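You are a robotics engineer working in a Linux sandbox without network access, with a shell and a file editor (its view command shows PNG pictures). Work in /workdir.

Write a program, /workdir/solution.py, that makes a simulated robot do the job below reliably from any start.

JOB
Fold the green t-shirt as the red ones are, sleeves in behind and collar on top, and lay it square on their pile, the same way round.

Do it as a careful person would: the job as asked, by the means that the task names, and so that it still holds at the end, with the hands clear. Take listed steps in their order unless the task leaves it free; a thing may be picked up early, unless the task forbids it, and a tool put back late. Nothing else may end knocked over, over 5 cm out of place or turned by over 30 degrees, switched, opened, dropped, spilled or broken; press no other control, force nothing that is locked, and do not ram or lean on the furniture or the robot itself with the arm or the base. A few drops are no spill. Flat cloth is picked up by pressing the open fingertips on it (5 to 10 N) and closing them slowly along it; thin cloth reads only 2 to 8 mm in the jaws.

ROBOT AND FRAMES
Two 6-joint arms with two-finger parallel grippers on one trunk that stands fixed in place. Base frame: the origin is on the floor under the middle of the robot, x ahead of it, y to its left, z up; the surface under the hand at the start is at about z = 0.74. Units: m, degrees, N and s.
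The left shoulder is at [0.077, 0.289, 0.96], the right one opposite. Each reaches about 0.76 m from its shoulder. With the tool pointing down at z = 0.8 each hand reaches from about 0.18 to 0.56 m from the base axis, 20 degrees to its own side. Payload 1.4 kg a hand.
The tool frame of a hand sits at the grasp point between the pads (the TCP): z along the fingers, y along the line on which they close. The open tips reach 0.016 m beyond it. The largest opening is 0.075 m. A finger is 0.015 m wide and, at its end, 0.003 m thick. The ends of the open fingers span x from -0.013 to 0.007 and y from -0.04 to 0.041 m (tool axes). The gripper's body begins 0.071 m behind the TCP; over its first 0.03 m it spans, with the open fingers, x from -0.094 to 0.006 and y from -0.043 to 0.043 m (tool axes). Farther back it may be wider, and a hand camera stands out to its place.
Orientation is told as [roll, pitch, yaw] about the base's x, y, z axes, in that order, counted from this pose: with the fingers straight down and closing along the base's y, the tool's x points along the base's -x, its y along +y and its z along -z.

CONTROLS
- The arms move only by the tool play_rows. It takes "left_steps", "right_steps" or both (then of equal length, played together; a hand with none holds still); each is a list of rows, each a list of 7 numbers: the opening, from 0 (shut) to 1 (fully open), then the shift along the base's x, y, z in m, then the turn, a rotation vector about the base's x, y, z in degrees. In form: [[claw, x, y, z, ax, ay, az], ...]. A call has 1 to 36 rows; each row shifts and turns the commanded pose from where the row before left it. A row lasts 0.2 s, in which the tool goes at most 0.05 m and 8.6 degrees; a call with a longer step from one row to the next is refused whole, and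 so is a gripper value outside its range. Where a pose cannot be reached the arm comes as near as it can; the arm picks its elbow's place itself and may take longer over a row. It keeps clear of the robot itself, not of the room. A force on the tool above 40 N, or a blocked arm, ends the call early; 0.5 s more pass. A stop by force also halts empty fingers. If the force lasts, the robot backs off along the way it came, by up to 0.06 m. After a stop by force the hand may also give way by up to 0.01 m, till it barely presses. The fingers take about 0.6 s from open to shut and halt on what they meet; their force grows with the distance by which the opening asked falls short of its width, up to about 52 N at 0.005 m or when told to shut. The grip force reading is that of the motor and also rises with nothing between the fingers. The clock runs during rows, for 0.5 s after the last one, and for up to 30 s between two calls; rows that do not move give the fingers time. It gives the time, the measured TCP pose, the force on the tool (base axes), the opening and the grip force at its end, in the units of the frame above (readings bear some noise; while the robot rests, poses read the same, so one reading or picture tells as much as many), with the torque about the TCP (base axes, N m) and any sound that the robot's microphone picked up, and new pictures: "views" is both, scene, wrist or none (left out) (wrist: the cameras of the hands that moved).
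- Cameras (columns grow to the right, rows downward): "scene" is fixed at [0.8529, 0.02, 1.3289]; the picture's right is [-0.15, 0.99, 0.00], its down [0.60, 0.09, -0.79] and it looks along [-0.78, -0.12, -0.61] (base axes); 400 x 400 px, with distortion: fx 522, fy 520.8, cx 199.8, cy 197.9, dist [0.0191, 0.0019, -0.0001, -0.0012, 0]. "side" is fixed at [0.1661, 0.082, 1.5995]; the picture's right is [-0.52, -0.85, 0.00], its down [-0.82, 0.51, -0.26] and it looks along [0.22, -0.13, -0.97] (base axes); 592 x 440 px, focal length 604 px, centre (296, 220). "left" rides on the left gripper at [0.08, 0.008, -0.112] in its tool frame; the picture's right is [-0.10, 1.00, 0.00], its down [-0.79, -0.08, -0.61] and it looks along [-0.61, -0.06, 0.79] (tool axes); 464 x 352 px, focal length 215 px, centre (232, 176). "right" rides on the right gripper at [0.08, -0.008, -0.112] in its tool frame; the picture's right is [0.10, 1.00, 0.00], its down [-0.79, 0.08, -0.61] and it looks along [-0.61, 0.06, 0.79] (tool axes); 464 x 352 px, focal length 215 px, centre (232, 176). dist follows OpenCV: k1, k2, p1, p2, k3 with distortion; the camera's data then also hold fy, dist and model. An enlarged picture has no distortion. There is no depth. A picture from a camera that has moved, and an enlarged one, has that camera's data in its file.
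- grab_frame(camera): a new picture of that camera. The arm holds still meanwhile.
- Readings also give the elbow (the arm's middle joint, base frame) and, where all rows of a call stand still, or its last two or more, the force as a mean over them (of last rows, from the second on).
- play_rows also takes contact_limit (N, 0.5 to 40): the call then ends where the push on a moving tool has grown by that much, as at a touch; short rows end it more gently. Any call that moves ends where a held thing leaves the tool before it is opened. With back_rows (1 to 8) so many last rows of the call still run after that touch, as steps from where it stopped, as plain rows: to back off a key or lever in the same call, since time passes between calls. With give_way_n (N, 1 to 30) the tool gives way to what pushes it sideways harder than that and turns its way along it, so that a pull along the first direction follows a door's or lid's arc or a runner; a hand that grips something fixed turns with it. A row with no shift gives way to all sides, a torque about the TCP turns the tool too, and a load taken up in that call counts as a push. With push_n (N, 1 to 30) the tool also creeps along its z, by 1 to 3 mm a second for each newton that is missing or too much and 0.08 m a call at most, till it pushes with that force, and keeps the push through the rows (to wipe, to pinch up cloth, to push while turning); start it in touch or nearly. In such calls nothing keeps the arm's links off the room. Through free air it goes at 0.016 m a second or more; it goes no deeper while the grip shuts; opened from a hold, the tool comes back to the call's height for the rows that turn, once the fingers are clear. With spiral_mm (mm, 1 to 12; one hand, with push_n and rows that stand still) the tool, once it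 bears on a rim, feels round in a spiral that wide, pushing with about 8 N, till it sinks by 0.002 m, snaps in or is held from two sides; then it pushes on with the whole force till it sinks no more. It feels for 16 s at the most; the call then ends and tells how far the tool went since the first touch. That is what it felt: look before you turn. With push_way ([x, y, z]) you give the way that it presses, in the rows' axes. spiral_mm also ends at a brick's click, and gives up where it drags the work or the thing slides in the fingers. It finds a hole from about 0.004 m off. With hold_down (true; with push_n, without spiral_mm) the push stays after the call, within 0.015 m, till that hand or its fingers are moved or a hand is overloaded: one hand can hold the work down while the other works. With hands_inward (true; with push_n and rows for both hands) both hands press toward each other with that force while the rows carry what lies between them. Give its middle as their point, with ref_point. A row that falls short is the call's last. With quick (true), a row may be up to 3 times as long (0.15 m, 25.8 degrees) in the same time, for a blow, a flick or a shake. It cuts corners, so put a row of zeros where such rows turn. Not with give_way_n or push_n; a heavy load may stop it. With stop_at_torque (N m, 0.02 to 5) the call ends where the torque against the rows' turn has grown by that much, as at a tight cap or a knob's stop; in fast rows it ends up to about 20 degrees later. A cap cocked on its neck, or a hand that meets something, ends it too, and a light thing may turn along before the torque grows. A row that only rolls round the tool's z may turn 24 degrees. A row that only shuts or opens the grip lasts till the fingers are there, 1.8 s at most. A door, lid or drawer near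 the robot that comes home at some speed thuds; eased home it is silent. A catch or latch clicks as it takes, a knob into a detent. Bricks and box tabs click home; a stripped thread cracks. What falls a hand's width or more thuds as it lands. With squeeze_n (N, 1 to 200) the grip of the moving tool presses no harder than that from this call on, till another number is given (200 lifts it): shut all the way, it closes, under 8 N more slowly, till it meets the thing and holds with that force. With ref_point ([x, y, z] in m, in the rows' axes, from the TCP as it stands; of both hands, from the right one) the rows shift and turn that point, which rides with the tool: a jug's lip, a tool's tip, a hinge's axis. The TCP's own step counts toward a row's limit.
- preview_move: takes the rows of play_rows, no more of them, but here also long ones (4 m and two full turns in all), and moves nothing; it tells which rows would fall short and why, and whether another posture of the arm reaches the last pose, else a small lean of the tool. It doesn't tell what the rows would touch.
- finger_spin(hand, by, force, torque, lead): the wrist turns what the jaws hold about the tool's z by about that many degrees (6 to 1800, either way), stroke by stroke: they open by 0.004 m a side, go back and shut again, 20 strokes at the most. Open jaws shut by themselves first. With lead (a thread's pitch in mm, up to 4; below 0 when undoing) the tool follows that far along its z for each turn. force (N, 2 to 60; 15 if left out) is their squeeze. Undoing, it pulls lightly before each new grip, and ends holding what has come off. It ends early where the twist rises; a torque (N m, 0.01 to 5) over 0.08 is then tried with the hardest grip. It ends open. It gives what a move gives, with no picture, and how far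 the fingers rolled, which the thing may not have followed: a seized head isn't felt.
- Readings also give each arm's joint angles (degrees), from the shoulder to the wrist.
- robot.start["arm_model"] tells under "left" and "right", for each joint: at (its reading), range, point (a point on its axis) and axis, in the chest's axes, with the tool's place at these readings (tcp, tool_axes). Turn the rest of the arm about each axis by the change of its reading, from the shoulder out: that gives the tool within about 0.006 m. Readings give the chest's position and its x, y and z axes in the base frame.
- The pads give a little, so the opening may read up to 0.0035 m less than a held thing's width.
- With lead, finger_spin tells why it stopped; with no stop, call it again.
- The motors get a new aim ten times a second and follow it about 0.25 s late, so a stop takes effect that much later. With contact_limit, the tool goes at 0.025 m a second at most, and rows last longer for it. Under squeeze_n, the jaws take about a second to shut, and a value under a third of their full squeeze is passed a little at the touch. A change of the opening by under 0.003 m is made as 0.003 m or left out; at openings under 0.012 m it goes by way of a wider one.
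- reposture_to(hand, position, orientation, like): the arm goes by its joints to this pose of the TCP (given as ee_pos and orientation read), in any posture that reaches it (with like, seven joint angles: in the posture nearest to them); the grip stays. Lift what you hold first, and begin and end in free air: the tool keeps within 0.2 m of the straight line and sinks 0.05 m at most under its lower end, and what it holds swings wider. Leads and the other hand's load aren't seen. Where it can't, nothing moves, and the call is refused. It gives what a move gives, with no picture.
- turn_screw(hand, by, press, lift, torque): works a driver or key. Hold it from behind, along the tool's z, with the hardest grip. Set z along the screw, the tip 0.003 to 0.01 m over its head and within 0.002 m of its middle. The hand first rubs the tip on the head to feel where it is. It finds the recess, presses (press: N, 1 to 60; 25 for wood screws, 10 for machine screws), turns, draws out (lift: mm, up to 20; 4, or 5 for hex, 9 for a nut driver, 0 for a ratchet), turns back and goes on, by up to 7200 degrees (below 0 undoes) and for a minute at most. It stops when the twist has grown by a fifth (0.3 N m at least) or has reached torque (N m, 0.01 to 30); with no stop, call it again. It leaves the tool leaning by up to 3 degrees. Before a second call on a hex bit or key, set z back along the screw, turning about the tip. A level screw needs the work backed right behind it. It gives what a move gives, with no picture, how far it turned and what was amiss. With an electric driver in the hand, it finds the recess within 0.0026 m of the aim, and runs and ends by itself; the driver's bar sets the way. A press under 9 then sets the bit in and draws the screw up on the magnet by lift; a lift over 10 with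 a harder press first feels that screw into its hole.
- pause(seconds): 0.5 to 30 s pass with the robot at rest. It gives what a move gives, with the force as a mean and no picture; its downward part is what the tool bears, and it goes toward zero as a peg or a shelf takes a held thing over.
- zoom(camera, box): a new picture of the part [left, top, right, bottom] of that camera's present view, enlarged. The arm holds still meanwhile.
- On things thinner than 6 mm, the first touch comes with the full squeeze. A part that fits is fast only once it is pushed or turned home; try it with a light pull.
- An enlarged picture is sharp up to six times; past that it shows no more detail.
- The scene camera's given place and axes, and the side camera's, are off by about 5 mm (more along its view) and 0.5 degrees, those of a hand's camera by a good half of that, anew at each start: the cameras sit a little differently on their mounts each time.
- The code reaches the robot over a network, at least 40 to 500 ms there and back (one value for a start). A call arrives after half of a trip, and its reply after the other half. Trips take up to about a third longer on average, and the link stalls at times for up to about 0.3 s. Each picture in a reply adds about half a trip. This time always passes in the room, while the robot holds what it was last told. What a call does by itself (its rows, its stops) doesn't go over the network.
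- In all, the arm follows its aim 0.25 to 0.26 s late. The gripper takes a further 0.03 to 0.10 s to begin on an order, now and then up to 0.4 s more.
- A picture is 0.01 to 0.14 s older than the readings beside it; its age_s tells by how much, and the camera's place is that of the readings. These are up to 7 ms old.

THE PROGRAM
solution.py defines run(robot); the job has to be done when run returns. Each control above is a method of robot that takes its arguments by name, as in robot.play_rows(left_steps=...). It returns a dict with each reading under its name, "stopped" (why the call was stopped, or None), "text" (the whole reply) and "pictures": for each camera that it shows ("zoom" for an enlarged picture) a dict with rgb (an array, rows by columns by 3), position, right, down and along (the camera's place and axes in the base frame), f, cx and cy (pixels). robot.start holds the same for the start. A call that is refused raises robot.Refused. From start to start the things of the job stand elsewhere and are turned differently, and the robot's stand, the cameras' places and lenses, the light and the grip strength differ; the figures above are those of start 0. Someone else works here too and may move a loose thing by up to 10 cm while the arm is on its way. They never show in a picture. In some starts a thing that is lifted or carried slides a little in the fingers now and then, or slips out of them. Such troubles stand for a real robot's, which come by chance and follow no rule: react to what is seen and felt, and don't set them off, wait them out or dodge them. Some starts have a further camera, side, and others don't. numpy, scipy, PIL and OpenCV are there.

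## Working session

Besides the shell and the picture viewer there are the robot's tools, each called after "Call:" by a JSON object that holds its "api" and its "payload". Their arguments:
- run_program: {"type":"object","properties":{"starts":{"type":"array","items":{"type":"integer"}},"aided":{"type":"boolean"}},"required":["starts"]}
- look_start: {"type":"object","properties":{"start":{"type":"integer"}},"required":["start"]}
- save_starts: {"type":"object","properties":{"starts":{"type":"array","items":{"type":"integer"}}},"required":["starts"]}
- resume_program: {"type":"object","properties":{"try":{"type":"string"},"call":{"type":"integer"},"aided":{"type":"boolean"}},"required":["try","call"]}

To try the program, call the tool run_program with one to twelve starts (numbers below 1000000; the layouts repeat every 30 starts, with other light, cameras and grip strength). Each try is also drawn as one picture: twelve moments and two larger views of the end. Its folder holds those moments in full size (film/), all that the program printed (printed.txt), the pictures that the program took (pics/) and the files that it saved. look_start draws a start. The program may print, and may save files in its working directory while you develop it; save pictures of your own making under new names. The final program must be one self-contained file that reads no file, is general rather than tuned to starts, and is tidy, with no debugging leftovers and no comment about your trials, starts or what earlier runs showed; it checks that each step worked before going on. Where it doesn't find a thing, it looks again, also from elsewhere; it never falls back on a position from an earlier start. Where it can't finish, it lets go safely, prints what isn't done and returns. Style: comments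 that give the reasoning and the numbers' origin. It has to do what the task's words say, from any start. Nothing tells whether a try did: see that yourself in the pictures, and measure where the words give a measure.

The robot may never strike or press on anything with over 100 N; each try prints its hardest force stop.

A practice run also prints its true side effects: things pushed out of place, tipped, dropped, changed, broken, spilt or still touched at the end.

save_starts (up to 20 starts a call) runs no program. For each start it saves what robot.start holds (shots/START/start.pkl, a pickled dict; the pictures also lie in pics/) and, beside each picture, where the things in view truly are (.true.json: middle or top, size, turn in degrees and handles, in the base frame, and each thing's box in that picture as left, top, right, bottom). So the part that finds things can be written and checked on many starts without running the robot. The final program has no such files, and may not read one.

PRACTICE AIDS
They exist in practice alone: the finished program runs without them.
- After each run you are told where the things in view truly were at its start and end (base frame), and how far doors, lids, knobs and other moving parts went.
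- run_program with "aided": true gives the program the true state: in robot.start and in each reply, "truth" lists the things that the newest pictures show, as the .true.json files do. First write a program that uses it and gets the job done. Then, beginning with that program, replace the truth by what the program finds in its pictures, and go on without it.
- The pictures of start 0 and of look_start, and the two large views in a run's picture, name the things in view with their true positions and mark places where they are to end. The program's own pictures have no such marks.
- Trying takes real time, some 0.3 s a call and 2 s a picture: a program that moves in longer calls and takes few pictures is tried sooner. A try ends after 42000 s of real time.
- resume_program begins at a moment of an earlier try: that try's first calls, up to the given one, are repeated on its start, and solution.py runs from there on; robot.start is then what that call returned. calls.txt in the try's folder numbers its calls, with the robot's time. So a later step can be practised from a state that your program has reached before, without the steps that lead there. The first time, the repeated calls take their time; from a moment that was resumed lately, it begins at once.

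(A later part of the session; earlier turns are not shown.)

```bash
cd /workdir; sed -n 440,945p /tmp/final_new.py
```

```text
def stance(yaw, lean):
    """Tool axes for fingers closing across `yaw`, their tips swung toward `lean` by its length in degrees."""
    return Rotation.from_rotvec([lean[1], -lean[0], 0], degrees=True).as_matrix() @ rz(yaw) @ DOWN


class Rig:
    """The robot with its calibration. Postures (q) are joint readings;
    poses are the true place of the fingertips and the tool's true axes."""

    def __init__(self, robot):
        self.robot, self.reply = robot, robot.start
        self.calibration = Calibration()
        self.shift = {hand: np.zeros(3) for hand in HANDS}
        self.aim = {hand: self.posture(hand) for hand in HANDS}     # what the motors were last told
        self.doubt = 0                                              # how far off that may be
        self.grip = {hand: float(self.width(hand) > 0.02) for hand in HANDS}
        self.walls = []     # pairs of a point on the wall and its normal into the room
        self.block = None   # the pile's Box and the height of its top

    def posture(self, hand):
        return np.delete(self.reply[hand + "_joint angles"], 2)

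    def width(self, hand):
        return self.reply[hand + "_gripper_width"]

    def holds(self, hand):
        """Shut fingers read 0 with nothing between them, and 1 mm or more with a single hem."""
        return self.grip[hand] == 0 and self.width(hand) > 0.0006

    def pose(self, hand, q=None):
        q = self.posture(hand) if q is None else q
        p, R = forward(hand, q + self.calibration.offset(hand, q))
        return p + R @ TIP + self.shift[hand], R

    def tip(self, hand, q=None):
        return self.pose(hand, q)[0]

    def allowed(self, hand, q):
        """Inside the joints' ranges, short of the straight elbow (where small steps
        swing the joints), off the robot's own platform, the table and the pile, and 3 cm off the walls."""
        if (q < LOW + 2.5).any() or (q > HIGH - 2.5).any() or q[2] < 33:
            return False
        centres, radii = body(hand, q)
        beyond = (np.c_[centres[:, 0], centres[:, 2], np.abs(centres[:, 1])] - PLATFORM)[:len(PLATFORM_MARGINS)]
        beyond[8, 1] += 0.06    # the camera is let closer to the platform's top
        if (norm(beyond.clip(0)) + beyond.max(1).clip(None, 0) < PLATFORM_MARGINS).any():
            return False
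        if (centres[3:, 2] - radii[3:]).min() < min(TABLE, centres[0, 2]):
            return False
        if self.block and ((self.block[0].depth(centres) > -radii) & (centres[:, 2] - radii < self.block[1]))[3:].any():
            return False
        return self.off_walls(centres, radii) > 0.03

    def off_walls(self, centres, radii):
        return min((((centres[:, :2] - point) @ normal - radii).min() for point, normal in self.walls), default=1)

    def solve(self, hand, p, R, bend=0):
        """The posture for a true pose, with the elbow at `bend` or more; or None."""
        q = inverse(hand, p - R @ TIP - self.shift[hand], R)
        if q is None:
            return None
        q = q - self.calibration.offset(hand, q)
        return q if q[2] >= bend and self.allowed(hand, q) else None

    def least_tilt(self, hand, p, axes, least, most, bend=0):
        """The least tilt for which `axes(tilt)` can be had at p, with its posture."""
        step = 8
        for tilt in np.r_[np.arange(least, most, step), most]:
            q = self.solve(hand, p, axes(tilt), bend)
            if q is not None:
                while tilt > least and step > 1:
                    step /= 2
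                    less = self.solve(hand, p, axes(tilt - step), bend)
                    tilt, q = (tilt, q) if less is None else (tilt - step, less)
                return tilt, q
        return None, None

    def reach(self, hand, p, yaw, lean=(0, 0)):
        """A posture for carrying, or None. `yaw` and `lean` are kept as far as the arm allows:
        far off the tips have to swing outward, and close to the robot inward. High up, where the
        hands move fast, the elbow stays bent if it can: a straight one makes friction read as force."""
        bends = (46, 0) if p[2] > TABLE + 0.2 else (0,)
        q = self.solve(hand, p, stance(yaw, lean), bends[0])
        if q is not None:
            return q
        out = heading(p - SHOULDER[hand])
        twist = np.clip(yaw - out, -WRIST_TURN, WRIST_TURN)
        for less, share, bend, most in itertools.product((0, 25), (1, 0.6, 0) if any(lean) else (0,), bends, (110, -30)):
            yaw, swing = out + twist - less * np.sign(twist), way(out) * np.sign(most)
            q = self.least_tilt(hand, p, lambda tilt: stance(yaw, np.multiply(lean, share) + tilt * swing), 0, abs(most), bend)[1]
            if q is not None:
                return q
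        return None

    def calibrate(self, views):
        """Returns the number of features that bear the calibration out."""
        count = self.calibration.fit(views)
        self.shift = {hand: self.calibration.shift(hand) for hand in HANDS}
        return count

    def view(self, camera):
        """A hand may go on moving for a second after its motors read at rest, and a picture
        is older than the place given with it. So it counts once the next shows the same."""
        picture = self.robot.grab_frame(camera=camera)["pictures"][camera]
        for _ in range(10 * (camera in HANDS)):
            before, picture = picture, self.robot.grab_frame(camera=camera)["pictures"][camera]
            if stir(before["rgb"], picture["rgb"]) < 0.5:
                break
        view = self.calibration.place(View(camera, picture, self.posture(camera) if camera in HANDS else None))
        for hand in set(HANDS) - {camera}:
            view.hide(*body(hand, self.posture(hand)))
        return view

    def rows(self, hand, postures, grips):
        poses = [forward(hand, q) for q in (self.aim[hand], *postures)]
        return [[float(grip), *(p1 - p0).tolist(), *Rotation.from_matrix(R1 @ R0.T).as_rotvec(degrees=True).tolist()]
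                for (p0, R0), (p1, R1), grip in zip(poses, poses[1:], grips)]

    def play(self, postures, grips=None):
        """Plays one row for each posture (hand -> list). Rows are steps, so one that falls short
        leaves the aim that much in doubt; past 12 mm in all, going on could end in a blow.
        A hand that has lost its cloth goes on; one that has met something does not."""
        count, first = len(next(iter(postures.values()))), 0
        grips = {hand: np.broadcast_to((grips or {}).get(hand, self.grip[hand]), count) for hand in postures}
        while first < count:
            last = min(first + 36, count)
            steps = {hand + "_steps": self.rows(hand, postures[hand][first:last], grips[hand][first:last]) for hand in postures}
            rows = np.vstack(list(steps.values()))
            length = max(norm(rows[:, 1:4]).max() / 0.0495, norm(rows[:, 4:]).max() / 8.5)
            if length > 3:
                raise Trouble("a step is too long")
            self.reply = self.robot.play_rows(quick=bool(length > 1), **steps)
            text, stopped = self.reply["text"], self.reply["stopped"]
            cut = re.search(r"(?:out of reach|stopped).*?row (\d+)", text)
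            first = first + max(1, int(cut[1])) if cut else last
            self.doubt += sum(float(short) + 0.002 for short in re.findall(r"short by ([\d.]+) m", text))
            for hand in postures:
                self.aim[hand] = self.posture(hand) if stopped else postures[hand][first - 1]
                self.grip[hand] = float(grips[hand][first - 1])
            if re.search("force|blocked", str(stopped)) or self.doubt > 0.012:
                raise Trouble("an arm was held up on its way")

    def reset(self, postures):
        """Sends the arms to postures outright and not in steps, so that their aim is known again."""
        for hand, q in postures.items():
            p, R = forward(hand, q)
            self.reply = self.robot.reposture_to(hand=hand, position=p.tolist(), like=np.insert(q, 2, 0).tolist(),
                                                 orientation=Rotation.from_matrix(R @ DOWN).as_euler("xyz", degrees=True).tolist())
            self.aim[hand] = self.posture(hand) if self.reply["stopped"] else q
        self.doubt = 0

    def shove(self, rises, grip=None):
        """Moves hands (hand -> m) straight up or down, from wherever they are."""
        count = max(3, math.ceil(max(map(abs, rises.values())) / 0.02))
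        self.grip.update({} if grip is None else dict.fromkeys(rises, grip))
        self.reply = self.robot.play_rows(**{hand + "_steps": [[self.grip[hand], 0, 0, float(rise) / count, 0, 0, 0]] * count
                                             for hand, rise in rises.items()})

    def lag(self, hand):
        """How far the fingertips are from where they were told to be."""
        return self.tip(hand, self.aim[hand]) - self.tip(hand)

    def arrives(self, hand):
        """In free air a hand ends within 6 mm of its aim, though at full stretch it may take a second more."""
        if norm(self.lag(hand)) > 0.011:
            self.reply = self.robot.pause(seconds=1)
        return norm(self.lag(hand)) < 0.016

    def spaced(self, routes, speed):
        """Routes (hand -> equally many postures) cut into rows at about `speed` m/s.
        The joints go straight from posture to posture, so they stay in their ranges."""
        if any(q is None for route in routes.values() for q in route):
            raise Trouble("a place on the way is out of reach")
        routes = {hand: np.array([self.aim[hand], *route]) for hand, route in routes.items()}
        knots = np.arange(len(next(iter(routes.values()))))
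        fine = np.linspace(0, knots[-1], 4 * knots[-1] + 1)
        rows = np.full(len(fine) - 1, 1e-4)
        for hand, route in routes.items():
            postures = np.array([np.interp(fine, knots, joint) for joint in route.T]).T
            poses = [forward(hand, q) for q in postures]
            tips = np.array([p + R @ TIP for p, R in poses]) + self.shift[hand]
            shift, sinks = norm(np.diff(tips, axis=0)), -np.diff(tips[:, 2])
            # The last centimetres above the table go slowly, since a touch at over 3 cm/s is a knock.
            rows = np.maximum(rows, sinks / (0.2 * (0.03 + 3 * (tips[1:, 2] - TABLE - 0.005).clip(0))))
            turns = Rotation.from_matrix([R for _, R in poses])
            turn = np.degrees((turns[1:] * turns[:-1].inv()).magnitude())
            # An empty hand that brakes hard with its elbow nearly straight may read that as a force.
            pace = speed if self.holds(hand) else np.interp(postures[1:, 2], [33, 48], [0.15, 0.45]).clip(None, speed)
            rows = np.maximum(rows, np.maximum(shift / (0.2 * pace), turn / np.clip(45 * pace, 8, 20)))
        clock = np.r_[0, np.cumsum(rows)]
        stops = np.interp(np.linspace(0, clock[-1], math.ceil(clock[-1]) + 1)[1:], clock, fine)
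        return {hand: list(np.array([np.interp(stops, knots, joint) for joint in route.T]).T)
                for hand, route in routes.items()}

    def move(self, routes, speed=0.24, grips=None, rest=0):
        self.play({hand: path + path[-1:] * rest for hand, path in self.spaced(routes, speed).items()}, grips)

    def keep_clear(self, routes, start=None):
        """Whether the arms keep clear of each other and of the walls along the routes."""
        def room(both):
            return min(gap(dict(zip(HANDS, both))), *(self.off_walls(*body(*arm)) for arm in zip(HANDS, both)))
        count = len(next(iter(routes.values())))
        start = dict(self.aim, **(start or {}))
        knots = np.stack([[start[hand], *routes.get(hand, [start[hand]] * count)] for hand in HANDS], 1)
        least = min(CLEAR, room(knots[0]) - 1e-6)
        return all(room(both) >= least for a, b in zip(knots, knots[1:])
                   for both in np.linspace(a, b, math.ceil(np.abs(b - a).max() / 12) + 1)[1:])

    def travel(self, goals, grips=None, rest=0):
        """Takes empty hands to postures: straight, one after the other, or by way of parking."""
        if self.doubt and not any(self.holds(hand) for hand in HANDS):
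            self.reset(dict(self.aim))
        goals = dict(self.aim, **goals)
        ways = {}
        for hand, goal in goals.items():
            here, halfway = self.aim[hand], [(self.aim[hand] + goal) / 2]
            ways[hand] = [halfway + [goal], [goal, goal], [here, goal]] + [[PARKED, goal]] * (not self.holds(hand))
        for picks in sorted(itertools.product(*(range(len(ways[hand])) for hand in HANDS)), key=sum):
            routes = {hand: ways[hand][pick] for hand, pick in zip(HANDS, picks)}
            routes = {hand: route for hand, route in routes.items() if np.abs(np.array(route) - self.aim[hand]).max() > 0}
            if not routes:
                return
            if self.keep_clear(routes):
                return self.move(routes, 0.45, grips, rest)
        raise Trouble("the arms are in each other's way")


# ---------------------------------------------------------------- seeing

def disc(radius):
    return cv2.getStructuringElement(cv2.MORPH_ELLIPSE, (2 * round(radius) + 1,) * 2)


def colours(view):
    """Green cloth, red cloth, wood and white print. The bounds lie midway between the
    log green/red of red cloth (-0.9), of wood (-0.25) and of green cloth (0.4)."""
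    green_red, green_blue, light = chroma(view.rgb)
    green = (green_red > 0.05) & (green_blue > 0.16)
    red = (green_red < -0.58) & (green_blue < 0.25)
    wood = (green_red > -0.55) & (green_red <= 0.05) & (green_blue > 0.24) & (light > 3.6)
    white = (green_red > -0.3) & (green_blue < 0.16) & (light > 4.6)
    return np.dstack([green, red, wood, white]).astype(np.float32)


def patch(mask, grid, gap):
    """The largest piece of a mask, with gaps and holes (the print) closed."""
    mask = cv2.morphologyEx(mask.astype(np.uint8), cv2.MORPH_OPEN, disc(1))
    mask = cv2.morphologyEx(mask, cv2.MORPH_CLOSE, disc(gap / 2 / grid.step))
    contours, _ = cv2.findContours(mask, cv2.RETR_EXTERNAL, cv2.CHAIN_APPROX_NONE)
    if not contours:
        return mask > 0, np.zeros((0, 2))
    contour = max(contours, key=cv2.contourArea)
    return cv2.fillPoly(np.zeros_like(mask), [contour], 1) > 0, grid.to_xy(contour[:, 0])


def even_outline(outline, step=0.005):
    """An outline smoothed and in even steps, with its outward normals."""
    closed = np.vstack([outline, outline[:1]])
    along = np.r_[0, np.cumsum(norm(np.diff(closed, axis=0)))]
    stops = np.arange(0, along[-1], step)
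    points = gaussian_filter1d(np.c_[[np.interp(stops, along, x) for x in closed.T]].T, 0.8, axis=0, mode="wrap")
    normals = turned(unit(np.roll(points, -2, 0) - np.roll(points, 2, 0)), 90)
    return points, normals * np.sign(((points - points.mean(0)) * normals).sum())


class TopView:
    """Several pictures laid onto one level plane. Steep and near ones count most, as they
    misplace raised cloth least. Colours that are none of the known ones don't count."""

    def __init__(self, views, grid, z=TABLE + 0.003, slant=1.7):
        self.views, self.grid, self.z = views, grid, z
        votes, total = np.zeros(grid.shape + (4,), np.float32), np.zeros(grid.shape, np.float32)
        for view in views:
            weight = view.sees(grid, slant, z) / ((0.2 + view.slant(grid)**2) * (view.C[2] - z))**2
            votes += view.warp(colours(view), grid, z) * weight[..., None]
            total += weight
        known = votes[..., :3].sum(2)
        self.seen = total > 0
        self.green, self.red, self.wood = np.moveaxis(votes[..., :3] > 0.5 * known[..., None] + 1e-6, -1, 0)
        self.white = votes[..., 3] > 0.5 * total + 1e-6
        amid = cv2.morphologyEx(self.green.astype(np.uint8), cv2.MORPH_CLOSE, disc(0.03 / grid.step)) > 0
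        # Round the thick edge of the folded shirt the print runs out of sight, and leaves wide gaps.
        self.shirt, self.outline = patch(self.green | self.white & amid, grid, 0.045 if z > TABLE + 0.01 else 0.008)
        self.area = self.shirt.sum() * grid.step**2
        self.printed = (cv2.erode(self.shirt.astype(np.uint8), disc(0.012 / grid.step)) > 0) & (self.white | self.wood)
        self.rim, self.normals = even_outline(self.outline) if self.area > 0.001 else np.zeros((2, 0, 2))

    def unseen(self):
        """Points just outside the shirt's outline that no picture shows."""
        beyond = self.rim + 0.012 * self.normals
        return beyond[~self.grid.look_up(self.seen, beyond)]

    def inward(self, tip):
        """The direction from a point of the outline into the cloth, and how much of the
        ground round that point is cloth: a half at an edge, a quarter at a corner."""
        cloth = self.grid.xy[self.shirt]
        near = cloth[norm(cloth - tip) < 0.045]
        return unit(near.mean(0) - tip), len(near) * self.grid.step**2 / (math.pi * 0.045**2)

    def creases(self, box):
        """The area of sharp dark lines inside the box, where one layer ends on another.
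        The outermost 14 mm don't count, since a lower layer may stick out that far."""
        grid = Grid((self.rim.min(0) + self.rim.max(0)) / 2, np.ptp(self.rim, axis=0).max() / 2, 0.001)
        view = max(self.views, key=lambda v: (v.sees(grid, 1.7, self.z) / ((0.2 + v.slant(grid)**2) * (v.C[2] - self.z))**2).mean())
        green = (view.warp(colours(view)[..., 0], grid, self.z) > 0.9) & view.sees(grid, 3, self.z)
        light = view.warp(chroma(view.rgb)[2], grid, self.z)
        dark = cv2.morphologyEx(np.where(green, light, np.median(light[green])), cv2.MORPH_BLACKHAT, disc(10)) > 0.3
        plain = cv2.erode(grid.fill(self.outline), disc(14), borderValue=0) & cv2.erode(green.astype(np.uint8), disc(3))
        return (dark * plain * grid.fill(box.corners())).sum() * grid.step**2

    def drift(self, view, xy):
        """How far from here a close view shows the cloth round xy, and what share
        of that neighbourhood still differs once this shift is allowed for."""
        near, wide = Grid(xy, 0.07, 0.002), Grid(xy, 0.11, 0.002)
        green, red, wood, _ = np.moveaxis(view.warp(colours(view), near, self.z), -1, 0)
        heed = view.sees(near, 2, self.z) * np.exp(-(norm(near.xy - xy) / 0.045)**2)
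        heed = heed / (heed.sum() + 1)
        expected = cv2.GaussianBlur(self.grid.look_up(self.shirt, wide.xy).astype(np.float32), (0, 0), 1)
        differs = (heed * green).sum() + cv2.matchTemplate(expected, np.float32(heed * (red + wood - green)), cv2.TM_CCORR)
        shifts = Grid((0, 0), 0.04, 0.002).to_xy(np.dstack(np.meshgrid(np.arange(41), np.arange(41)))) * -1
        best = np.unravel_index((differs + 0.8 * norm(shifts)).argmin(), differs.shape)
        return shifts[best], differs[best]


class Box:
    """A rectangle on the table; `size` is along `yaw` and across it."""

    def __init__(self, centre, yaw, size):
        self.centre, self.yaw, self.size = np.asarray(centre, float), yaw, np.asarray(size, float)

    def local(self, xy):
        return turned(np.asarray(xy)[..., :2] - self.centre, -self.yaw)

    def world(self, uv):
        return turned(uv, self.yaw) + self.centre

    def depth(self, xy):
        """How far inside the points lie; below 0 outside."""
        return (self.size / 2 - np.abs(self.local(xy))).min(-1)

    def corners(self):
        return self.world(np.array([[1, 1], [1, -1], [-1, -1], [-1, 1]]) * self.size / 2)


def area(box, step=0.06):
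    """Points all over a Box."""
    u, v = (np.linspace(-side / 2, side / 2, int(side / step) + 2) for side in box.size)
    return box.world(np.dstack(np.meshgrid(u, v)).reshape(-1, 2))


def best_rectangle(score):
    """The corners (row, column) of the upright rectangle with the greatest sum; the second lies just outside."""
    sums, found = cv2.integral(score), []
    for top in range(len(score)):
        bands = sums[top:] - sums[top]
        gains = bands - np.minimum.accumulate(bands, axis=1)
        rows, right = np.unravel_index(gains.argmax(), gains.shape)
        found.append((gains[rows, right], (top, bands[rows, :right + 1].argmin()), (top + rows, right)))
    return np.array(max(found)[1:])


def find_table(views):
    """The rectangle on which nearly all views agree to see wood or cloth. The floor and the walls may
    have a like colour, but lie off the table's plane, so that the views disagree and blur their edges."""
    grid = Grid((0.5, 0), 1.1, 0.008)
    votes, total = np.zeros(grid.shape, np.float32), np.zeros(grid.shape, np.float32)
    for view in views:
        seen = view.sees(grid, 3)
        votes += view.warp(colours(view)[..., :3].sum(2), grid) * seen
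        total += seen
    middle, sure = (np.array(grid.shape) - 1) / 2, cv2.GaussianBlur(votes / (total + 1), (0, 0), 0.8)

    def upright(image, yaw):
        return cv2.warpAffine(image, cv2.getRotationMatrix2D(middle, -yaw, 1), grid.shape)

    # Turned the right way, the table's edges make sharp steps in the sums of the rows and the columns.
    yaw = max(np.arange(-45, 45, 0.5), key=lambda yaw: sum((np.diff(upright(sure, yaw).sum(axis))**4).sum() for axis in (0, 1)))
    score = cv2.morphologyEx(votes / (total + 0.01), cv2.MORPH_CLOSE, disc(3))
    # A corner of the table may lie under the robot's platform or out of sight, so that this counts less against it.
    hidden = (grid.xy[..., 0] < PLATFORM[0] + 0.04) & (np.abs(grid.xy[..., 1]) < PLATFORM[2] + 0.1) | (total == 0)
    first, beyond = best_rectangle(upright(np.where(hidden, score.clip(0.72), score), yaw) - 0.85)
    return Box(grid.to_xy(middle) + turned(middle - (first + beyond - 1) / 2, yaw) * grid.step, yaw, (beyond - first) * grid.step)


def find_pile(views, grid, z):
    """The red pile as a Box whose yaw points to the collars, or None."""
    top = TopView(views, grid, z, 2.5)
    mask, outline = patch(top.red, grid, 0.03)
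    if mask.sum() * grid.step**2 < 0.02:
        return None
    _, size, angle = cv2.minAreaRect(outline.astype(np.float32))
    pile = Box(outline.mean(0), angle + 90 * (size[1] > size[0]), (0, 0))
    # The outermost hundredth on each side is left out, as rounded corners and fringes lie there.
    low, high = np.percentile(pile.local(grid.xy[mask]), [1, 99], axis=0)
    pile = Box(pile.world((low + high) / 2), pile.yaw, (high - low) / 0.98)
    # The print is on the chest, below the collar, and runs on round the fold.
    printed = pile.local(grid.xy[(pile.depth(grid.xy) > 0.012) & mask & ~top.red])
    if len(printed) and printed[:, 0].mean() > 0:
        pile.yaw += 180
    pile.yaw = wrap(pile.yaw)
    return pile


# ---------------------------------------------------------------- the shirt's shape
# The flat shirt, as measured in top views: u runs from the hem to the collar, v to the side.

HEM_CORNER = np.array([0, 0.152])
ARMPIT = np.array([0.252, 0.155])
CUFF = np.array([0.25, 0.198])
SLEEVE_TIP = np.array([0.335, 0.236])
SHOULDER_SEAM = np.array([0.392, 0.13])
COLLAR_TIP = np.array([0.428, 0.048])
NECK = np.array([0.412, 0])
PRINT = np.array([0.25, 0])
HALF_OUTLINE = [("hem", np.zeros(2)), ("side", HEM_CORNER), ("sleeve", ARMPIT), ("sleeve", CUFF), ("sleeve", SLEEVE_TIP),
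                ("shoulder", SHOULDER_SEAM), ("neck", COLLAR_TIP), (None, NECK)]
FLAT = np.array([p for _, p in HALF_OUTLINE] + [p * [1, -1] for _, p in HALF_OUTLINE[-2:0:-1]])


def flat_rim():
    """Points 1 cm apart round the flat shirt, their outward normals and what they belong to."""
    points, normals, parts = [], [], []
    for side in (1, -1):
        for (part, a), (_, b) in zip(HALF_OUTLINE, HALF_OUTLINE[1:]):
            count = round(norm(b - a) / 0.01)
            points += [(a + (b - a) * (k + 0.5) / count) * [1, side] for k in range(count)]
            normals += [turned(unit(b - a), 90) * [1, side]] * count
            parts += [part + "+-"[side < 0]] * count
    return np.array(points), np.array(normals), np.array(parts)


RIM, RIM_NORMALS, RIM_PARTS = flat_rim()


class Lie(Box):
    """A way in which the flat shirt may lie, fitted to as much of an outline as it explains.
    With `about`, a place on the shirt, only the rim near that place counts."""

    def __init__(self, centre, yaw, top, about=None):
        super().__init__(centre, yaw, (0, 0))
        self.top = top
        heed = np.ones(len(RIM)) if about is None else np.exp(-(norm(RIM - about) / 0.13)**2)
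        for slack in (0.028, 0.021, 0.017, 0.014, 0.014, 0.014):
            rim, out = self.world(RIM), turned(RIM_NORMALS, self.yaw)
            apart = norm(rim[:, None] - top.rim) + 0.04 * (1 - out @ top.normals.T)
            self.fits = np.exp(-(apart.min(1) / slack)**2)
            pivot = heed @ rim / heed.sum()
            slopes = np.c_[out, (turned(rim - pivot, 90) * out).sum(1)]
            misses = ((top.rim[apart.argmin(1)] - rim) * out).sum(1)
            step = np.linalg.solve(slopes.T @ (slopes * (heed * self.fits)[:, None]) + np.diag([0.3, 0.3, 0.01]),
                                   slopes.T @ (misses * heed * self.fits))
            self.centre = pivot + step[:2] + turned(self.centre - pivot, math.degrees(step[2]))
            self.yaw = wrap(self.yaw + math.degrees(step[2]))
        self.share = heed @ self.fits / heed.sum()
        # The length of rim that is found, less a charge for cloth outside the shirt's shape.
        beyond = (top.shirt & (top.grid.fill(self.world(FLAT)) == 0)).sum() * top.grid.step**2
        self.merit = 0.01 * self.fits.sum() - 12 * beyond

    def near(self, place):
        """The fit round one place. A pleat across the chest brings the two ends up to 9 cm closer."""
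        slides = np.array([0, 0.03, 0.06, 0.09]) * np.sign(PRINT[0] - place[0])
        return max((Lie(self.world([slide, 0]), self.yaw, self.top, place) for slide in slides), key=lambda fit: fit.share)

    def shows(self, *parts):
        """How much of these parts' rim is found in the outline, from 0 to 1."""
        return self.fits[np.isin(RIM_PARTS, parts)].mean()

    def corner(self, place, outward, within):
        """The outline's outermost point near a corner of the shirt, or None."""
        rim = self.local(self.top.rim)
        near = np.flatnonzero(norm(rim - place) < within)
        return self.top.rim[near[(rim[near] @ outward).argmax()]] if len(near) else None

    def hem_corner(self, side):
        return self.corner(HEM_CORNER * [1, side], [-1, 0.6 * side], 0.09)

    def sleeve_tip(self, side):
        return self.corner(SLEEVE_TIP * [1, side], [0.5, side], 0.1)

    def print_shows(self):
        """The area of print on the chest."""
        return (np.abs(self.local(self.top.grid.xy[self.top.printed]) - PRINT) < 0.11).all(1).sum() * self.top.grid.step**2


def find_lies(top):
    """The likely ways in which the shirt lies, best first. Each pair of a rim point and an
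    outline point that face the same way votes for a place; the best are then refined."""
    points, normals = top.rim, top.normals
    corner, found = points.mean(0) - 0.6, []
    for yaw in range(0, 360, 6):
        i, j = np.nonzero(turned(RIM_NORMALS, yaw) @ normals.T > 0.94)
        cells = ((points[j] - turned(RIM[i], yaw) - corner) / 0.008).astype(int).clip(0, 149)
        votes = np.bincount(cells[:, 0] * 150 + cells[:, 1], minlength=150**2).reshape(150, 150)
        votes = cv2.GaussianBlur(votes.astype(np.float32), (0, 0), 1)
        found.append((votes.max(), corner + 0.008 * (np.array(divmod(votes.argmax(), 150)) + 0.5), yaw))
    peaks = [fit for k, fit in enumerate(found) if fit[0] >= max(found[k - 1][0], found[(k + 1) % 60][0])]
    lies = [Lie(centre, yaw, top) for _, centre, yaw in sorted(peaks, key=lambda fit: -fit[0])[:10]]
    return sorted(lies, key=lambda lie: -lie.merit)


# ---------------------------------------------------------------- the work place

# Postures for the first look round: high, low and far, with the wrist turned
# each way, so that every joint's offset shows. They keep within 0.47 m of the
# robot's middle, since walls aren't known yet, and the hands 0.25 m apart.
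```

```bash
cd /workdir; cp /tmp/final_new.py solution.py; cp solution.py old/final_053.py; rm -rf old/src_053; cp -r src old/src_053; md5sum solution.py; grep -nE "open\(|trace|snap|pickle|DEV" solution.py
```

```text
29dfdcacf2403c14b0884a5a43fad243  solution.py
```

Call:
{"api": "run_program", "payload": {"starts": [332,333,334,335,336,337,338,339,460,341,342,343], "aided": false}}

```text
start 332: the program ran to its end; ended at 488 s after 450 calls; force stops 0; side effects: none; picture: runs/053_start332/film.png
truly, at the start (base frame, m): green t-shirt middle [0.47, -0.303, 0.767], its own corners (two of the hem, then the upper outer ends) [[0.451, -0.218, 0.742], [0.456, -0.26, 0.742], [0.525, -0.347, 0.741], [0.413, -0.246, 0.751]], the middle of its top edge [0.454, -0.211, 0.743], 24% lying open
truly, at the end (base frame, m): green t-shirt middle [0.496, -0.733, 0.793], its own corners (two of the hem, then the upper outer ends) [[0.595, -0.717, 0.793], [0.584, -0.808, 0.8], [0.455, -0.711, 0.786], [0.532, -0.765, 0.793]], the middle of its top edge [0.604, -0.728, 0.791], 29% lying open

start 333: the program ran to its end; ended at 213 s after 202 calls; force stops 0; side effects: none; picture: runs/053_start333/film.png
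truly, at the start (base frame, m): green t-shirt middle [0.383, -0.029, 0.767], its own corners (two of the hem, then the upper outer ends) [[0.382, 0.058, 0.742], [0.378, 0.016, 0.742], [0.428, -0.084, 0.741], [0.339, 0.038, 0.751]], the middle of its top edge [0.387, 0.064, 0.743], 24% lying open; folded red t-shirt middle [0.41, -0.431, 0.771], turned -89.0 degrees; folded red t-shirt middle [0.42, -0.427, 0.75], turned -91.0 degrees
truly, at the end (base frame, m): green t-shirt middle [0.392, -0.441, 0.794], its own corners (two of the hem, then the upper outer ends) [[0.483, -0.419, 0.789], [0.454, -0.511, 0.797], [0.41, -0.391, 0.794], [0.408, -0.508, 0.796]], the middle of its top edge [0.506, -0.442, 0.783], 27% lying open

start 334: the program ran to its end; ended at 211 s after 205 calls; force stops 0; side effects: none; picture: runs/053_start334/film.png
truly, at the start (base frame, m): green t-shirt middle [0.371, -0.178, 0.767], its own corners (two of the hem, then the upper outer ends) [[0.358, -0.092, 0.742], [0.36, -0.134, 0.742], [0.424, -0.226, 0.741], [0.318, -0.118, 0.751]], the middle of its top edge [0.362, -0.085, 0.743], 24% lying open; folded red t-shirt middle [0.36, -0.681, 0.771], turned -89.0 degrees; folded red t-shirt middle [0.37, -0.677, 0.75], turned -91.0 degrees
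truly, at the end (base frame, m): green t-shirt middle [0.349, -0.688, 0.793], its own corners (two of the hem, then the upper outer ends) [[0.431, -0.66, 0.789], [0.42, -0.722, 0.79], [0.35, -0.726, 0.791], [0.361, -0.722, 0.8]], the middle of its top edge [0.467, -0.687, 0.783], 29% lying open; folded red t-shirt middle [0.359, -0.681, 0.771], turned -89.0 degrees; folded red t-shirt middle [0.37, -0.677, 0.75], turned -91.0 degrees

start 335: the program ran to its end; ended at 230 s after 199 calls; force stops 0; side effects: none; picture: runs/053_start335/film.png
truly, at the start (base frame, m): green t-shirt middle [0.418, -0.192, 0.767], its own corners (two of the hem, then the upper outer ends) [[0.427, -0.106, 0.742], [0.419, -0.147, 0.742], [0.457, -0.252, 0.741], [0.382, -0.121, 0.751]], the middle of its top edge [0.433, -0.1, 0.743], 24% lying open; folded red t-shirt middle [0.36, -0.581, 0.771], turned -89.0 degrees; folded red t-shirt middle [0.37, -0.577, 0.75], turned -91.0 degrees
truly, at the end (base frame, m): green t-shirt middle [0.337, -0.579, 0.793], its own corners (two of the hem, then the upper outer ends) [[0.406, -0.553, 0.789], [0.397, -0.629, 0.794], [0.371, -0.528, 0.79], [0.367, -0.627, 0.799]], the middle of its top edge [0.46, -0.575, 0.783], 30% lying open

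start 336: the program ran to its end; ended at 257 s after 207 calls; force stops 0; side effects: none; picture: runs/053_start336/film.png
truly, at the start (base frame, m): green t-shirt middle [0.385, -0.218, 0.767], its own corners (two of the hem, then the upper outer ends) [[0.382, -0.131, 0.742], [0.379, -0.173, 0.742], [0.432, -0.272, 0.741], [0.339, -0.152, 0.751]], the middle of its top edge [0.386, -0.124, 0.743], 24% lying open; folded red t-shirt middle [0.36, -0.681, 0.771], turned -89.0 degrees; folded red t-shirt middle [0.37, -0.677, 0.75], turned -91.0 degrees
truly, at the end (base frame, m): green t-shirt middle [0.357, -0.675, 0.793], its own corners (two of the hem, then the upper outer ends) [[0.417, -0.644, 0.793], [0.412, -0.723, 0.792], [0.403, -0.64, 0.794], [0.403, -0.72, 0.798]], the middle of its top edge [0.482, -0.663, 0.775], 31% lying open; folded red t-shirt middle [0.36, -0.681, 0.771], turned -89.0 degrees

start 337: the program ran to its end; ended at 368 s after 229 calls; force stops 0; side effects: none; picture: runs/053_start337/film.png
truly, at the start (base frame, m): green t-shirt middle [0.397, -0.072, 0.767], its own corners (two of the hem, then the upper outer ends) [[0.41, 0.014, 0.742], [0.399, -0.027, 0.742], [0.433, -0.133, 0.741], [0.364, 0.002, 0.751]], the middle of its top edge [0.416, 0.02, 0.743], 24% lying open; folded red t-shirt middle [0.41, -0.531, 0.771], turned -89.0 degrees; folded red t-shirt middle [0.42, -0.527, 0.75], turned -91.0 degrees
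truly, at the end (base frame, m): green t-shirt middle [0.394, -0.535, 0.794], its own corners (two of the hem, then the upper outer ends) [[0.46, -0.495, 0.79], [0.468, -0.592, 0.796], [0.394, -0.491, 0.791], [0.422, -0.574, 0.795]], the middle of its top edge [0.512, -0.546, 0.783], 29% lying open

start 338: the program ran to its end; ended at 690 s after 569 calls; force stops 0; side effects: none; picture: runs/053_start338/film.png
truly, at the start (base frame, m): green t-shirt middle [0.362, -0.208, 0.767], its own corners (two of the hem, then the upper outer ends) [[0.366, -0.121, 0.742], [0.36, -0.162, 0.742], [0.405, -0.265, 0.741], [0.322, -0.138, 0.751]], the middle of its top edge [0.371, -0.114, 0.743], 24% lying open
truly, at the end (base frame, m): green t-shirt middle [0.384, -0.699, 0.794], its own corners (two of the hem, then the upper outer ends) [[0.445, -0.685, 0.787], [0.458, -0.769, 0.791], [0.375, -0.697, 0.786], [0.387, -0.732, 0.795]], the middle of its top edge [0.499, -0.71, 0.779], 29% lying open; folded red t-shirt middle [0.382, -0.699, 0.771], turned -95.0 degrees

start 339: the program ran to its end; ended at 357 s after 289 calls; force stops 0; side effects: none; picture: runs/053_start339/film.png
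truly, at the start (base frame, m): green t-shirt middle [0.344, -0.028, 0.767], its own corners (two of the hem, then the upper outer ends) [[0.376, 0.053, 0.742], [0.357, 0.016, 0.742], [0.365, -0.096, 0.741], [0.329, 0.051, 0.751]], the middle of its top edge [0.384, 0.057, 0.743], 24% lying open; folded red t-shirt middle [0.36, -0.481, 0.771], turned -89.0 degrees; folded red t-shirt middle [0.37, -0.477, 0.75], turned -91.0 degrees
truly, at the end (base frame, m): green t-shirt middle [0.342, -0.491, 0.793], its own corners (two of the hem, then the upper outer ends) [[0.421, -0.446, 0.79], [0.428, -0.545, 0.79], [0.376, -0.478, 0.787], [0.358, -0.531, 0.796]], the middle of its top edge [0.448, -0.477, 0.784], 29% lying open; folded red t-shirt middle [0.346, -0.489, 0.771], turned -93.0 degrees

start 460: the program ran to its end; ended at 1389 s after 879 calls; force stops 0; side effects: none; picture: runs/053_start460/film.png
truly, at the start (base frame, m): green t-shirt middle [0.399, -0.321, 0.767], its own corners (two of the hem, then the upper outer ends) [[0.48, -0.29, 0.742], [0.44, -0.301, 0.742], [0.364, -0.383, 0.741], [0.447, -0.257, 0.751]], the middle of its top edge [0.488, -0.292, 0.743], 24% lying open; folded red t-shirt middle [0.126, -0.595, 0.771], turned -134.0 degrees; folded red t-shirt middle [0.136, -0.599, 0.75], turned -136.0 degrees
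truly, at the end (base frame, m): green t-shirt middle [0.113, -0.594, 0.795], its own corners (two of the hem, then the upper outer ends) [[0.207, -0.643, 0.788], [0.102, -0.697, 0.801], [0.113, -0.575, 0.786], [0.094, -0.63, 0.796]], the middle of its top edge [0.183, -0.679, 0.786], 27% lying open

start 341: the program ran to its end; ended at 209 s after 200 calls; force stops 0; side effects: none; picture: runs/053_start341/film.png
truly, at the start (base frame, m): green t-shirt middle [0.329, -0.13, 0.767], its own corners (two of the hem, then the upper outer ends) [[0.318, -0.044, 0.742], [0.319, -0.086, 0.742], [0.381, -0.179, 0.741], [0.277, -0.069, 0.751]], the middle of its top edge [0.322, -0.037, 0.743], 24% lying open; folded red t-shirt middle [0.36, -0.581, 0.771], turned -89.0 degrees; folded red t-shirt middle [0.37, -0.577, 0.75], turned -91.0 degrees
truly, at the end (base frame, m): green t-shirt middle [0.346, -0.587, 0.793], its own corners (two of the hem, then the upper outer ends) [[0.433, -0.552, 0.787], [0.413, -0.623, 0.79], [0.375, -0.544, 0.79], [0.365, -0.635, 0.795]], the middle of its top edge [0.466, -0.58, 0.783], 30% lying open

start 342: the program ran to its end; ended at 211 s after 212 calls; force stops 0; side effects: none; picture: runs/053_start342/film.png
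truly, at the start (base frame, m): green t-shirt middle [0.387, 0.017, 0.767], its own corners (two of the hem, then the upper outer ends) [[0.424, 0.096, 0.742], [0.403, 0.06, 0.742], [0.405, -0.052, 0.741], [0.376, 0.097, 0.751]], the middle of its top edge [0.431, 0.1, 0.743], 24% lying open; folded red t-shirt middle [0.41, -0.431, 0.771], turned -89.0 degrees; folded red t-shirt middle [0.42, -0.427, 0.75], turned -91.0 degrees
truly, at the end (base frame, m): green t-shirt middle [0.403, -0.439, 0.793], its own corners (two of the hem, then the upper outer ends) [[0.482, -0.426, 0.788], [0.484, -0.528, 0.794], [0.444, -0.435, 0.787], [0.437, -0.493, 0.8]], the middle of its top edge [0.521, -0.433, 0.779], 30% lying open; folded red t-shirt middle [0.402, -0.436, 0.771], turned -91.0 degrees

start 343: the program ran to its end; ended at 243 s after 200 calls; force stops 0; side effects: none; picture: runs/053_start343/film.png
truly, at the start (base frame, m): green t-shirt middle [0.433, -0.117, 0.767], its own corners (two of the hem, then the upper outer ends) [[0.401, -0.036, 0.742], [0.413, -0.076, 0.742], [0.495, -0.151, 0.741], [0.368, -0.069, 0.751]], the middle of its top edge [0.403, -0.028, 0.743], 24% lying open; folded red t-shirt middle [0.41, -0.581, 0.771], turned -89.0 degrees; folded red t-shirt middle [0.42, -0.577, 0.75], turned -91.0 degrees
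truly, at the end (base frame, m): green t-shirt middle [0.394, -0.586, 0.793], its own corners (two of the hem, then the upper outer ends) [[0.472, -0.543, 0.789], [0.462, -0.636, 0.791], [0.437, -0.554, 0.79], [0.41, -0.64, 0.796]], the middle of its top edge [0.512, -0.573, 0.783], 30% lying open
```

```bash
cd /workdir
md5sum solution.py; for s in 332 333 334 335 336 337 338 339 460 341 342 343; do echo "$s: $(cat runs/053_start$s/printed.txt | tr '\n' ' ')"; done; cat tools/cfin.py; cat tools/clean.py
```

```text
29dfdcacf2403c14b0884a5a43fad243  solution.py
332: 
333: 
334: 
335: 
336: 
337: 
338: 
339: 
460: 
341: 
342: 
343: 
# usage: cfin.py RUN cols width starts...: calibrated end views of clean tries with the bare pile's outline, and the measures
exec(open('/workdir/tools/clean.py').read())
ims=[];names=[]
for s in sys.argv[4:]:
    L=looks(sys.argv[1],s);G=Grid((0.5,-0.4),(0.5,0.55),0.003);bare=None;ends=[]
    for n,vs in L:
        vs=[v for v in vs if v.camera=='right' and v.C[2]>1.0]
        if not vs: continue
        p=find_pile(vs,G,PILE_FACE)
        if p is not None and abs(p.size[0]-.222)<.02 and abs(p.size[1]-.187)<.015 and TopView(vs,Grid(p.centre,.13,.003),PILE_FACE,2.5).area<.002:
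            bare=find_pile(vs,Grid(p.centre,.28,.002),PILE_FACE);ends=[]
        elif bare is not None: ends.append((n,vs[0]))
    last=[]
    for n,v in ends[::-1]:
        t=TopView([v],Grid(bare.centre,.2,.003),PILE_TOP+.013)
        if last and (last[-1][0]-n>6): break
        last.append((n,v))
    views=[v for n,v in last]
    J=Job.__new__(Job);J.pile=bare;J.history=['pile'];J.top=top=TopView(views,Grid(bare.centre,.3,.003),PILE_TOP+.013);J.site=lambda:bare
    b=J.bundle();g=Grid(bare.centre,(0.17,0.16),0.0007)
    im=mosaic(views,g,PILE_TOP+.011);im=np.clip((im/255.)**0.75*270,0,255).astype(np.uint8)
    true=Box(bare.world(SEAT),bare.yaw,FOLDED)
    cv2.polylines(im,[np.round(g.to_px(true.corners())).astype(np.int32)],True,(255,0,255),1)
    if b is not None:
        cv2.polylines(im,[np.round(g.to_px(b.corners())).astype(np.int32)],True,(255,255,0),1)
        r=true.local(top.rim)
        print(s,[n for n,_ in last],'pile',bare.centre,round(bare.yaw,1),'| off',true.local(b.centre),round(wrap(b.yaw-bare.yaw),1),'size',b.size,'askew',J.askew(b).max().round(3),'out',-b.depth(top.rim).min().round(3),'past pile',np.r_[r.max(0),-r.min(0)]-np.tile(FOLDED/2,2),J.fault(b))
    ims.append(im);names.append(s)
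sheet(ims,'/workdir/v/a.png',int(sys.argv[2]),int(sys.argv[3]),names)
# calibrated views of a clean try (needs shots/START): looks(run,start) -> list of (number, [views])
exec(open('/workdir/tools/tops.py').read().split("if __name__")[0])
import json
def looks(run,s):
    d=f'/workdir/runs/{run}_start{s}/';st=pickle.load(open(f'/workdir/shots/{s}/start.pkl','rb'));mount={}
    for h in HANDS:
        p,R=forward(h,np.delete(st[h+'_joint angles'],2));c=st['pictures'][h]
        mount[h]=(R.T@(np.array(c['position'])-p),R.T@np.array([c['right'],c['down'],c['along']]).T)
    P=sorted((int(os.path.basename(f).split('_')[0]),os.path.basename(f).split('_')[1][:-4],f) for f in glob.glob(d+'pics/*.png'))
    P=[p for p in P if p[0]>0];groups=[]
    def view(cam,f):
        j=json.load(open(f[:-4]+'.json'));j['rgb']=cv2.imread(f)[...,::-1].copy();q=None
        if cam in HANDS:
            R=Rotation.from_matrix(np.array([j['right'],j['down'],j['along']]).T@mount[cam][1].T).as_matrix()
            q=inverse(cam,np.array(j['position'])-R@mount[cam][0],R)
            if q is None: return None
        return View(cam,j,q)
    for n,cam,f in P:
        if groups and n-groups[-1][1]<=2 and (n-groups[-1][1]==1 or len(groups)<=14 and groups[-1][2].get('right') is None or len(groups)<=14 and cam=='right'): groups[-1][1]=n;groups[-1][2][cam]=f
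        else: groups.append([n,n,{cam:f}])
    out=[(a,[v for v in (view(c,f) for c,f in g.items()) if v]) for a,b,g in groups]
    for _,vs in out:
        for v in vs:
            for w in vs:
                if w is not v and w.q is not None: v.hide(*body(w.camera,w.q))
    cal=Calibration();k=next(i for i,(_,vs) in enumerate(out) if any(v.q is None for v in vs))
    if os.path.exists(d+'cal.npy'): cal.x=np.load(d+'cal.npy')
    else:
        n=cal.fit([v for _,vs in out[:k+1] for v in vs]);np.save(d+'cal.npy',cal.x)
    for _,vs in out:
        for v in vs: cal.place(v)
    looks.cal,looks.start,looks.round=cal,st,[v for _,vs in out[:k+2] for v in vs if v.q is not None]
    return out[k+1:]
class Stub:
    def __init__(s,st): s.start=st
def job_for(run,s):
    L=looks(run,s);J=Job(Stub(looks.start));r=J.rig;r.calibration=looks.cal;r.shift={h:looks.cal.shift(h) for h in HANDS}
    r.aim={h:PARKED for h in HANDS};J.size_up(looks.round);J.bare_pile=J.pile
    c=J.table.corners();lo,hi=np.maximum(c.min(0)-.1,(-.1,-.95)),np.minimum(c.max(0)+.1,(.95,.8));J.grid=Grid((lo+hi)/2,(hi-lo)/2,.003)
    J.sites={n:l.site(J.table,J.pile)[0] for n,l in LAYS.items()};J.outlooks=None
    return J,L
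```

Call:
{"api": "save_starts", "payload": {"starts": [332,333,334,335,336,337,338,339,460,341,342,343]}}

```text
shots/332: start.pkl, pics/000_scene.true.json, pics/000_right.true.json, pics/000_left.true.json, pics/000_side.true.json
shots/333: start.pkl, pics/000_scene.true.json, pics/000_right.true.json, pics/000_left.true.json, pics/000_side.true.json
shots/334: start.pkl, pics/000_scene.true.json, pics/000_right.true.json, pics/000_left.true.json, pics/000_side.true.json
shots/335: start.pkl, pics/000_scene.true.json, pics/000_right.true.json, pics/000_left.true.json, pics/000_side.true.json
shots/336: start.pkl, pics/000_scene.true.json, pics/000_right.true.json, pics/000_left.true.json, pics/000_side.true.json
shots/337: start.pkl, pics/000_scene.true.json, pics/000_right.true.json, pics/000_left.true.json, pics/000_side.true.json
shots/338: start.pkl, pics/000_scene.true.json, pics/000_right.true.json, pics/000_left.true.json, pics/000_side.true.json
shots/339: start.pkl, pics/000_scene.true.json, pics/000_right.true.json, pics/000_left.true.json, pics/000_side.true.json
shots/460: start.pkl, pics/000_scene.true.json, pics/000_right.true.json, pics/000_left.true.json, pics/000_side.true.json
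shots/341: start.pkl, pics/000_scene.true.json, pics/000_right.true.json, pics/000_left.true.json, pics/000_side.true.json
shots/342: start.pkl, pics/000_scene.true.json, pics/000_right.true.json, pics/000_left.true.json, pics/000_side.true.json
shots/343: start.pkl, pics/000_scene.true.json, pics/000_right.true.json, pics/000_left.true.json, pics/000_side.true.json
```

```bash
cd /workdir; timeout 570 python3 tools/cfin.py 053 3 560 332 333 334 335 336 337 2>&1 | grep -v "^   #" | cut -c1-260; cp v/a.png v/b1.png
```

```text
332 [492] pile [ 0.503 -0.727] 1.2 | off [-0.002  0.001] -0.7 size [0.207 0.19 ] askew 0.014 out 0.005 past pile [-0.015  0.006 -0.006  0.003] None
333 [228] pile [ 0.401 -0.429] 0.0 | off [-0.004 -0.008] -1.1 size [0.212 0.177] askew 0.016 out 0.006 past pile [-0.014 -0.011  0.002  0.002] None
334 [231, 228] pile [ 0.352 -0.676] 1.3 | off [ 0.005 -0.004] 0.0 size [0.222 0.191] askew 0.008 out 0.004 past pile [-0.001 -0.002 -0.006  0.009] None
335 [227] pile [ 0.355 -0.582] 2.3 | off [-0.003  0.003] 0.5 size [0.223 0.183] askew 0.008 out 0.006 past pile [-0.009  0.005  0.005  0.   ] None
336 [236] pile [ 0.352 -0.675] 0.0 | off [0.012 0.003] 2.4 size [0.225 0.195] askew 0.018 out 0.009 past pile [ 0.008  0.01  -0.008  0.004] None
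337 [265] pile [ 0.4   -0.533] 1.2 | off [ 0.    -0.002] -0.7 size [0.222 0.185] askew 0.006 out 0.007 past pile [-0.004  0.002 -0.002  0.006] None
```

```bash
cd /workdir; timeout 570 python3 tools/cfin.py 053 3 560 338 339 460 341 342 343 2>&1 | grep -v "^   #" | cut -c1-260; cp v/a.png v/b2.png
```

```text
338 [617, 614] pile [ 0.411 -0.686] 88.7 | off [-0.014  0.029] -5.1 size [0.202 0.202] askew 0.044 out 0.009 past pile [-0.025  0.044  0.001 -0.014] isn't of the pile's size
339 [323, 320, 317] pile [ 0.353 -0.473] 1.2 | off [-0.009 -0.007] 0.2 size [0.21 0.2 ] askew 0.019 out 0.002 past pile [-0.02   0.001  0.001  0.015] None
460 [940, 937] pile [ 0.115 -0.589] -45.0 | off [ 0.001 -0.007] -0.1 size [0.218 0.185] askew 0.009 out 0.004 past pile [-0.007 -0.005 -0.005  0.006] None
341 [226] pile [ 0.351 -0.582] 1.2 | off [-0.001 -0.005] -0.4 size [0.222 0.184] askew 0.008 out 0.005 past pile [-0.006 -0.003 -0.001  0.005] None
342 [239] pile [ 0.403 -0.42 ] 0.0 | off [ 0.004 -0.008] -2.4 size [0.217 0.196] askew 0.016 out 0.002 past pile [-0.002 -0.002 -0.007  0.014] None
343 [228] pile [ 0.399 -0.581] 1.3 | off [-0.003 -0.001] 0.9 size [0.22  0.191] askew 0.009 out 0.004 past pile [-0.01   0.004  0.001  0.006] None
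```

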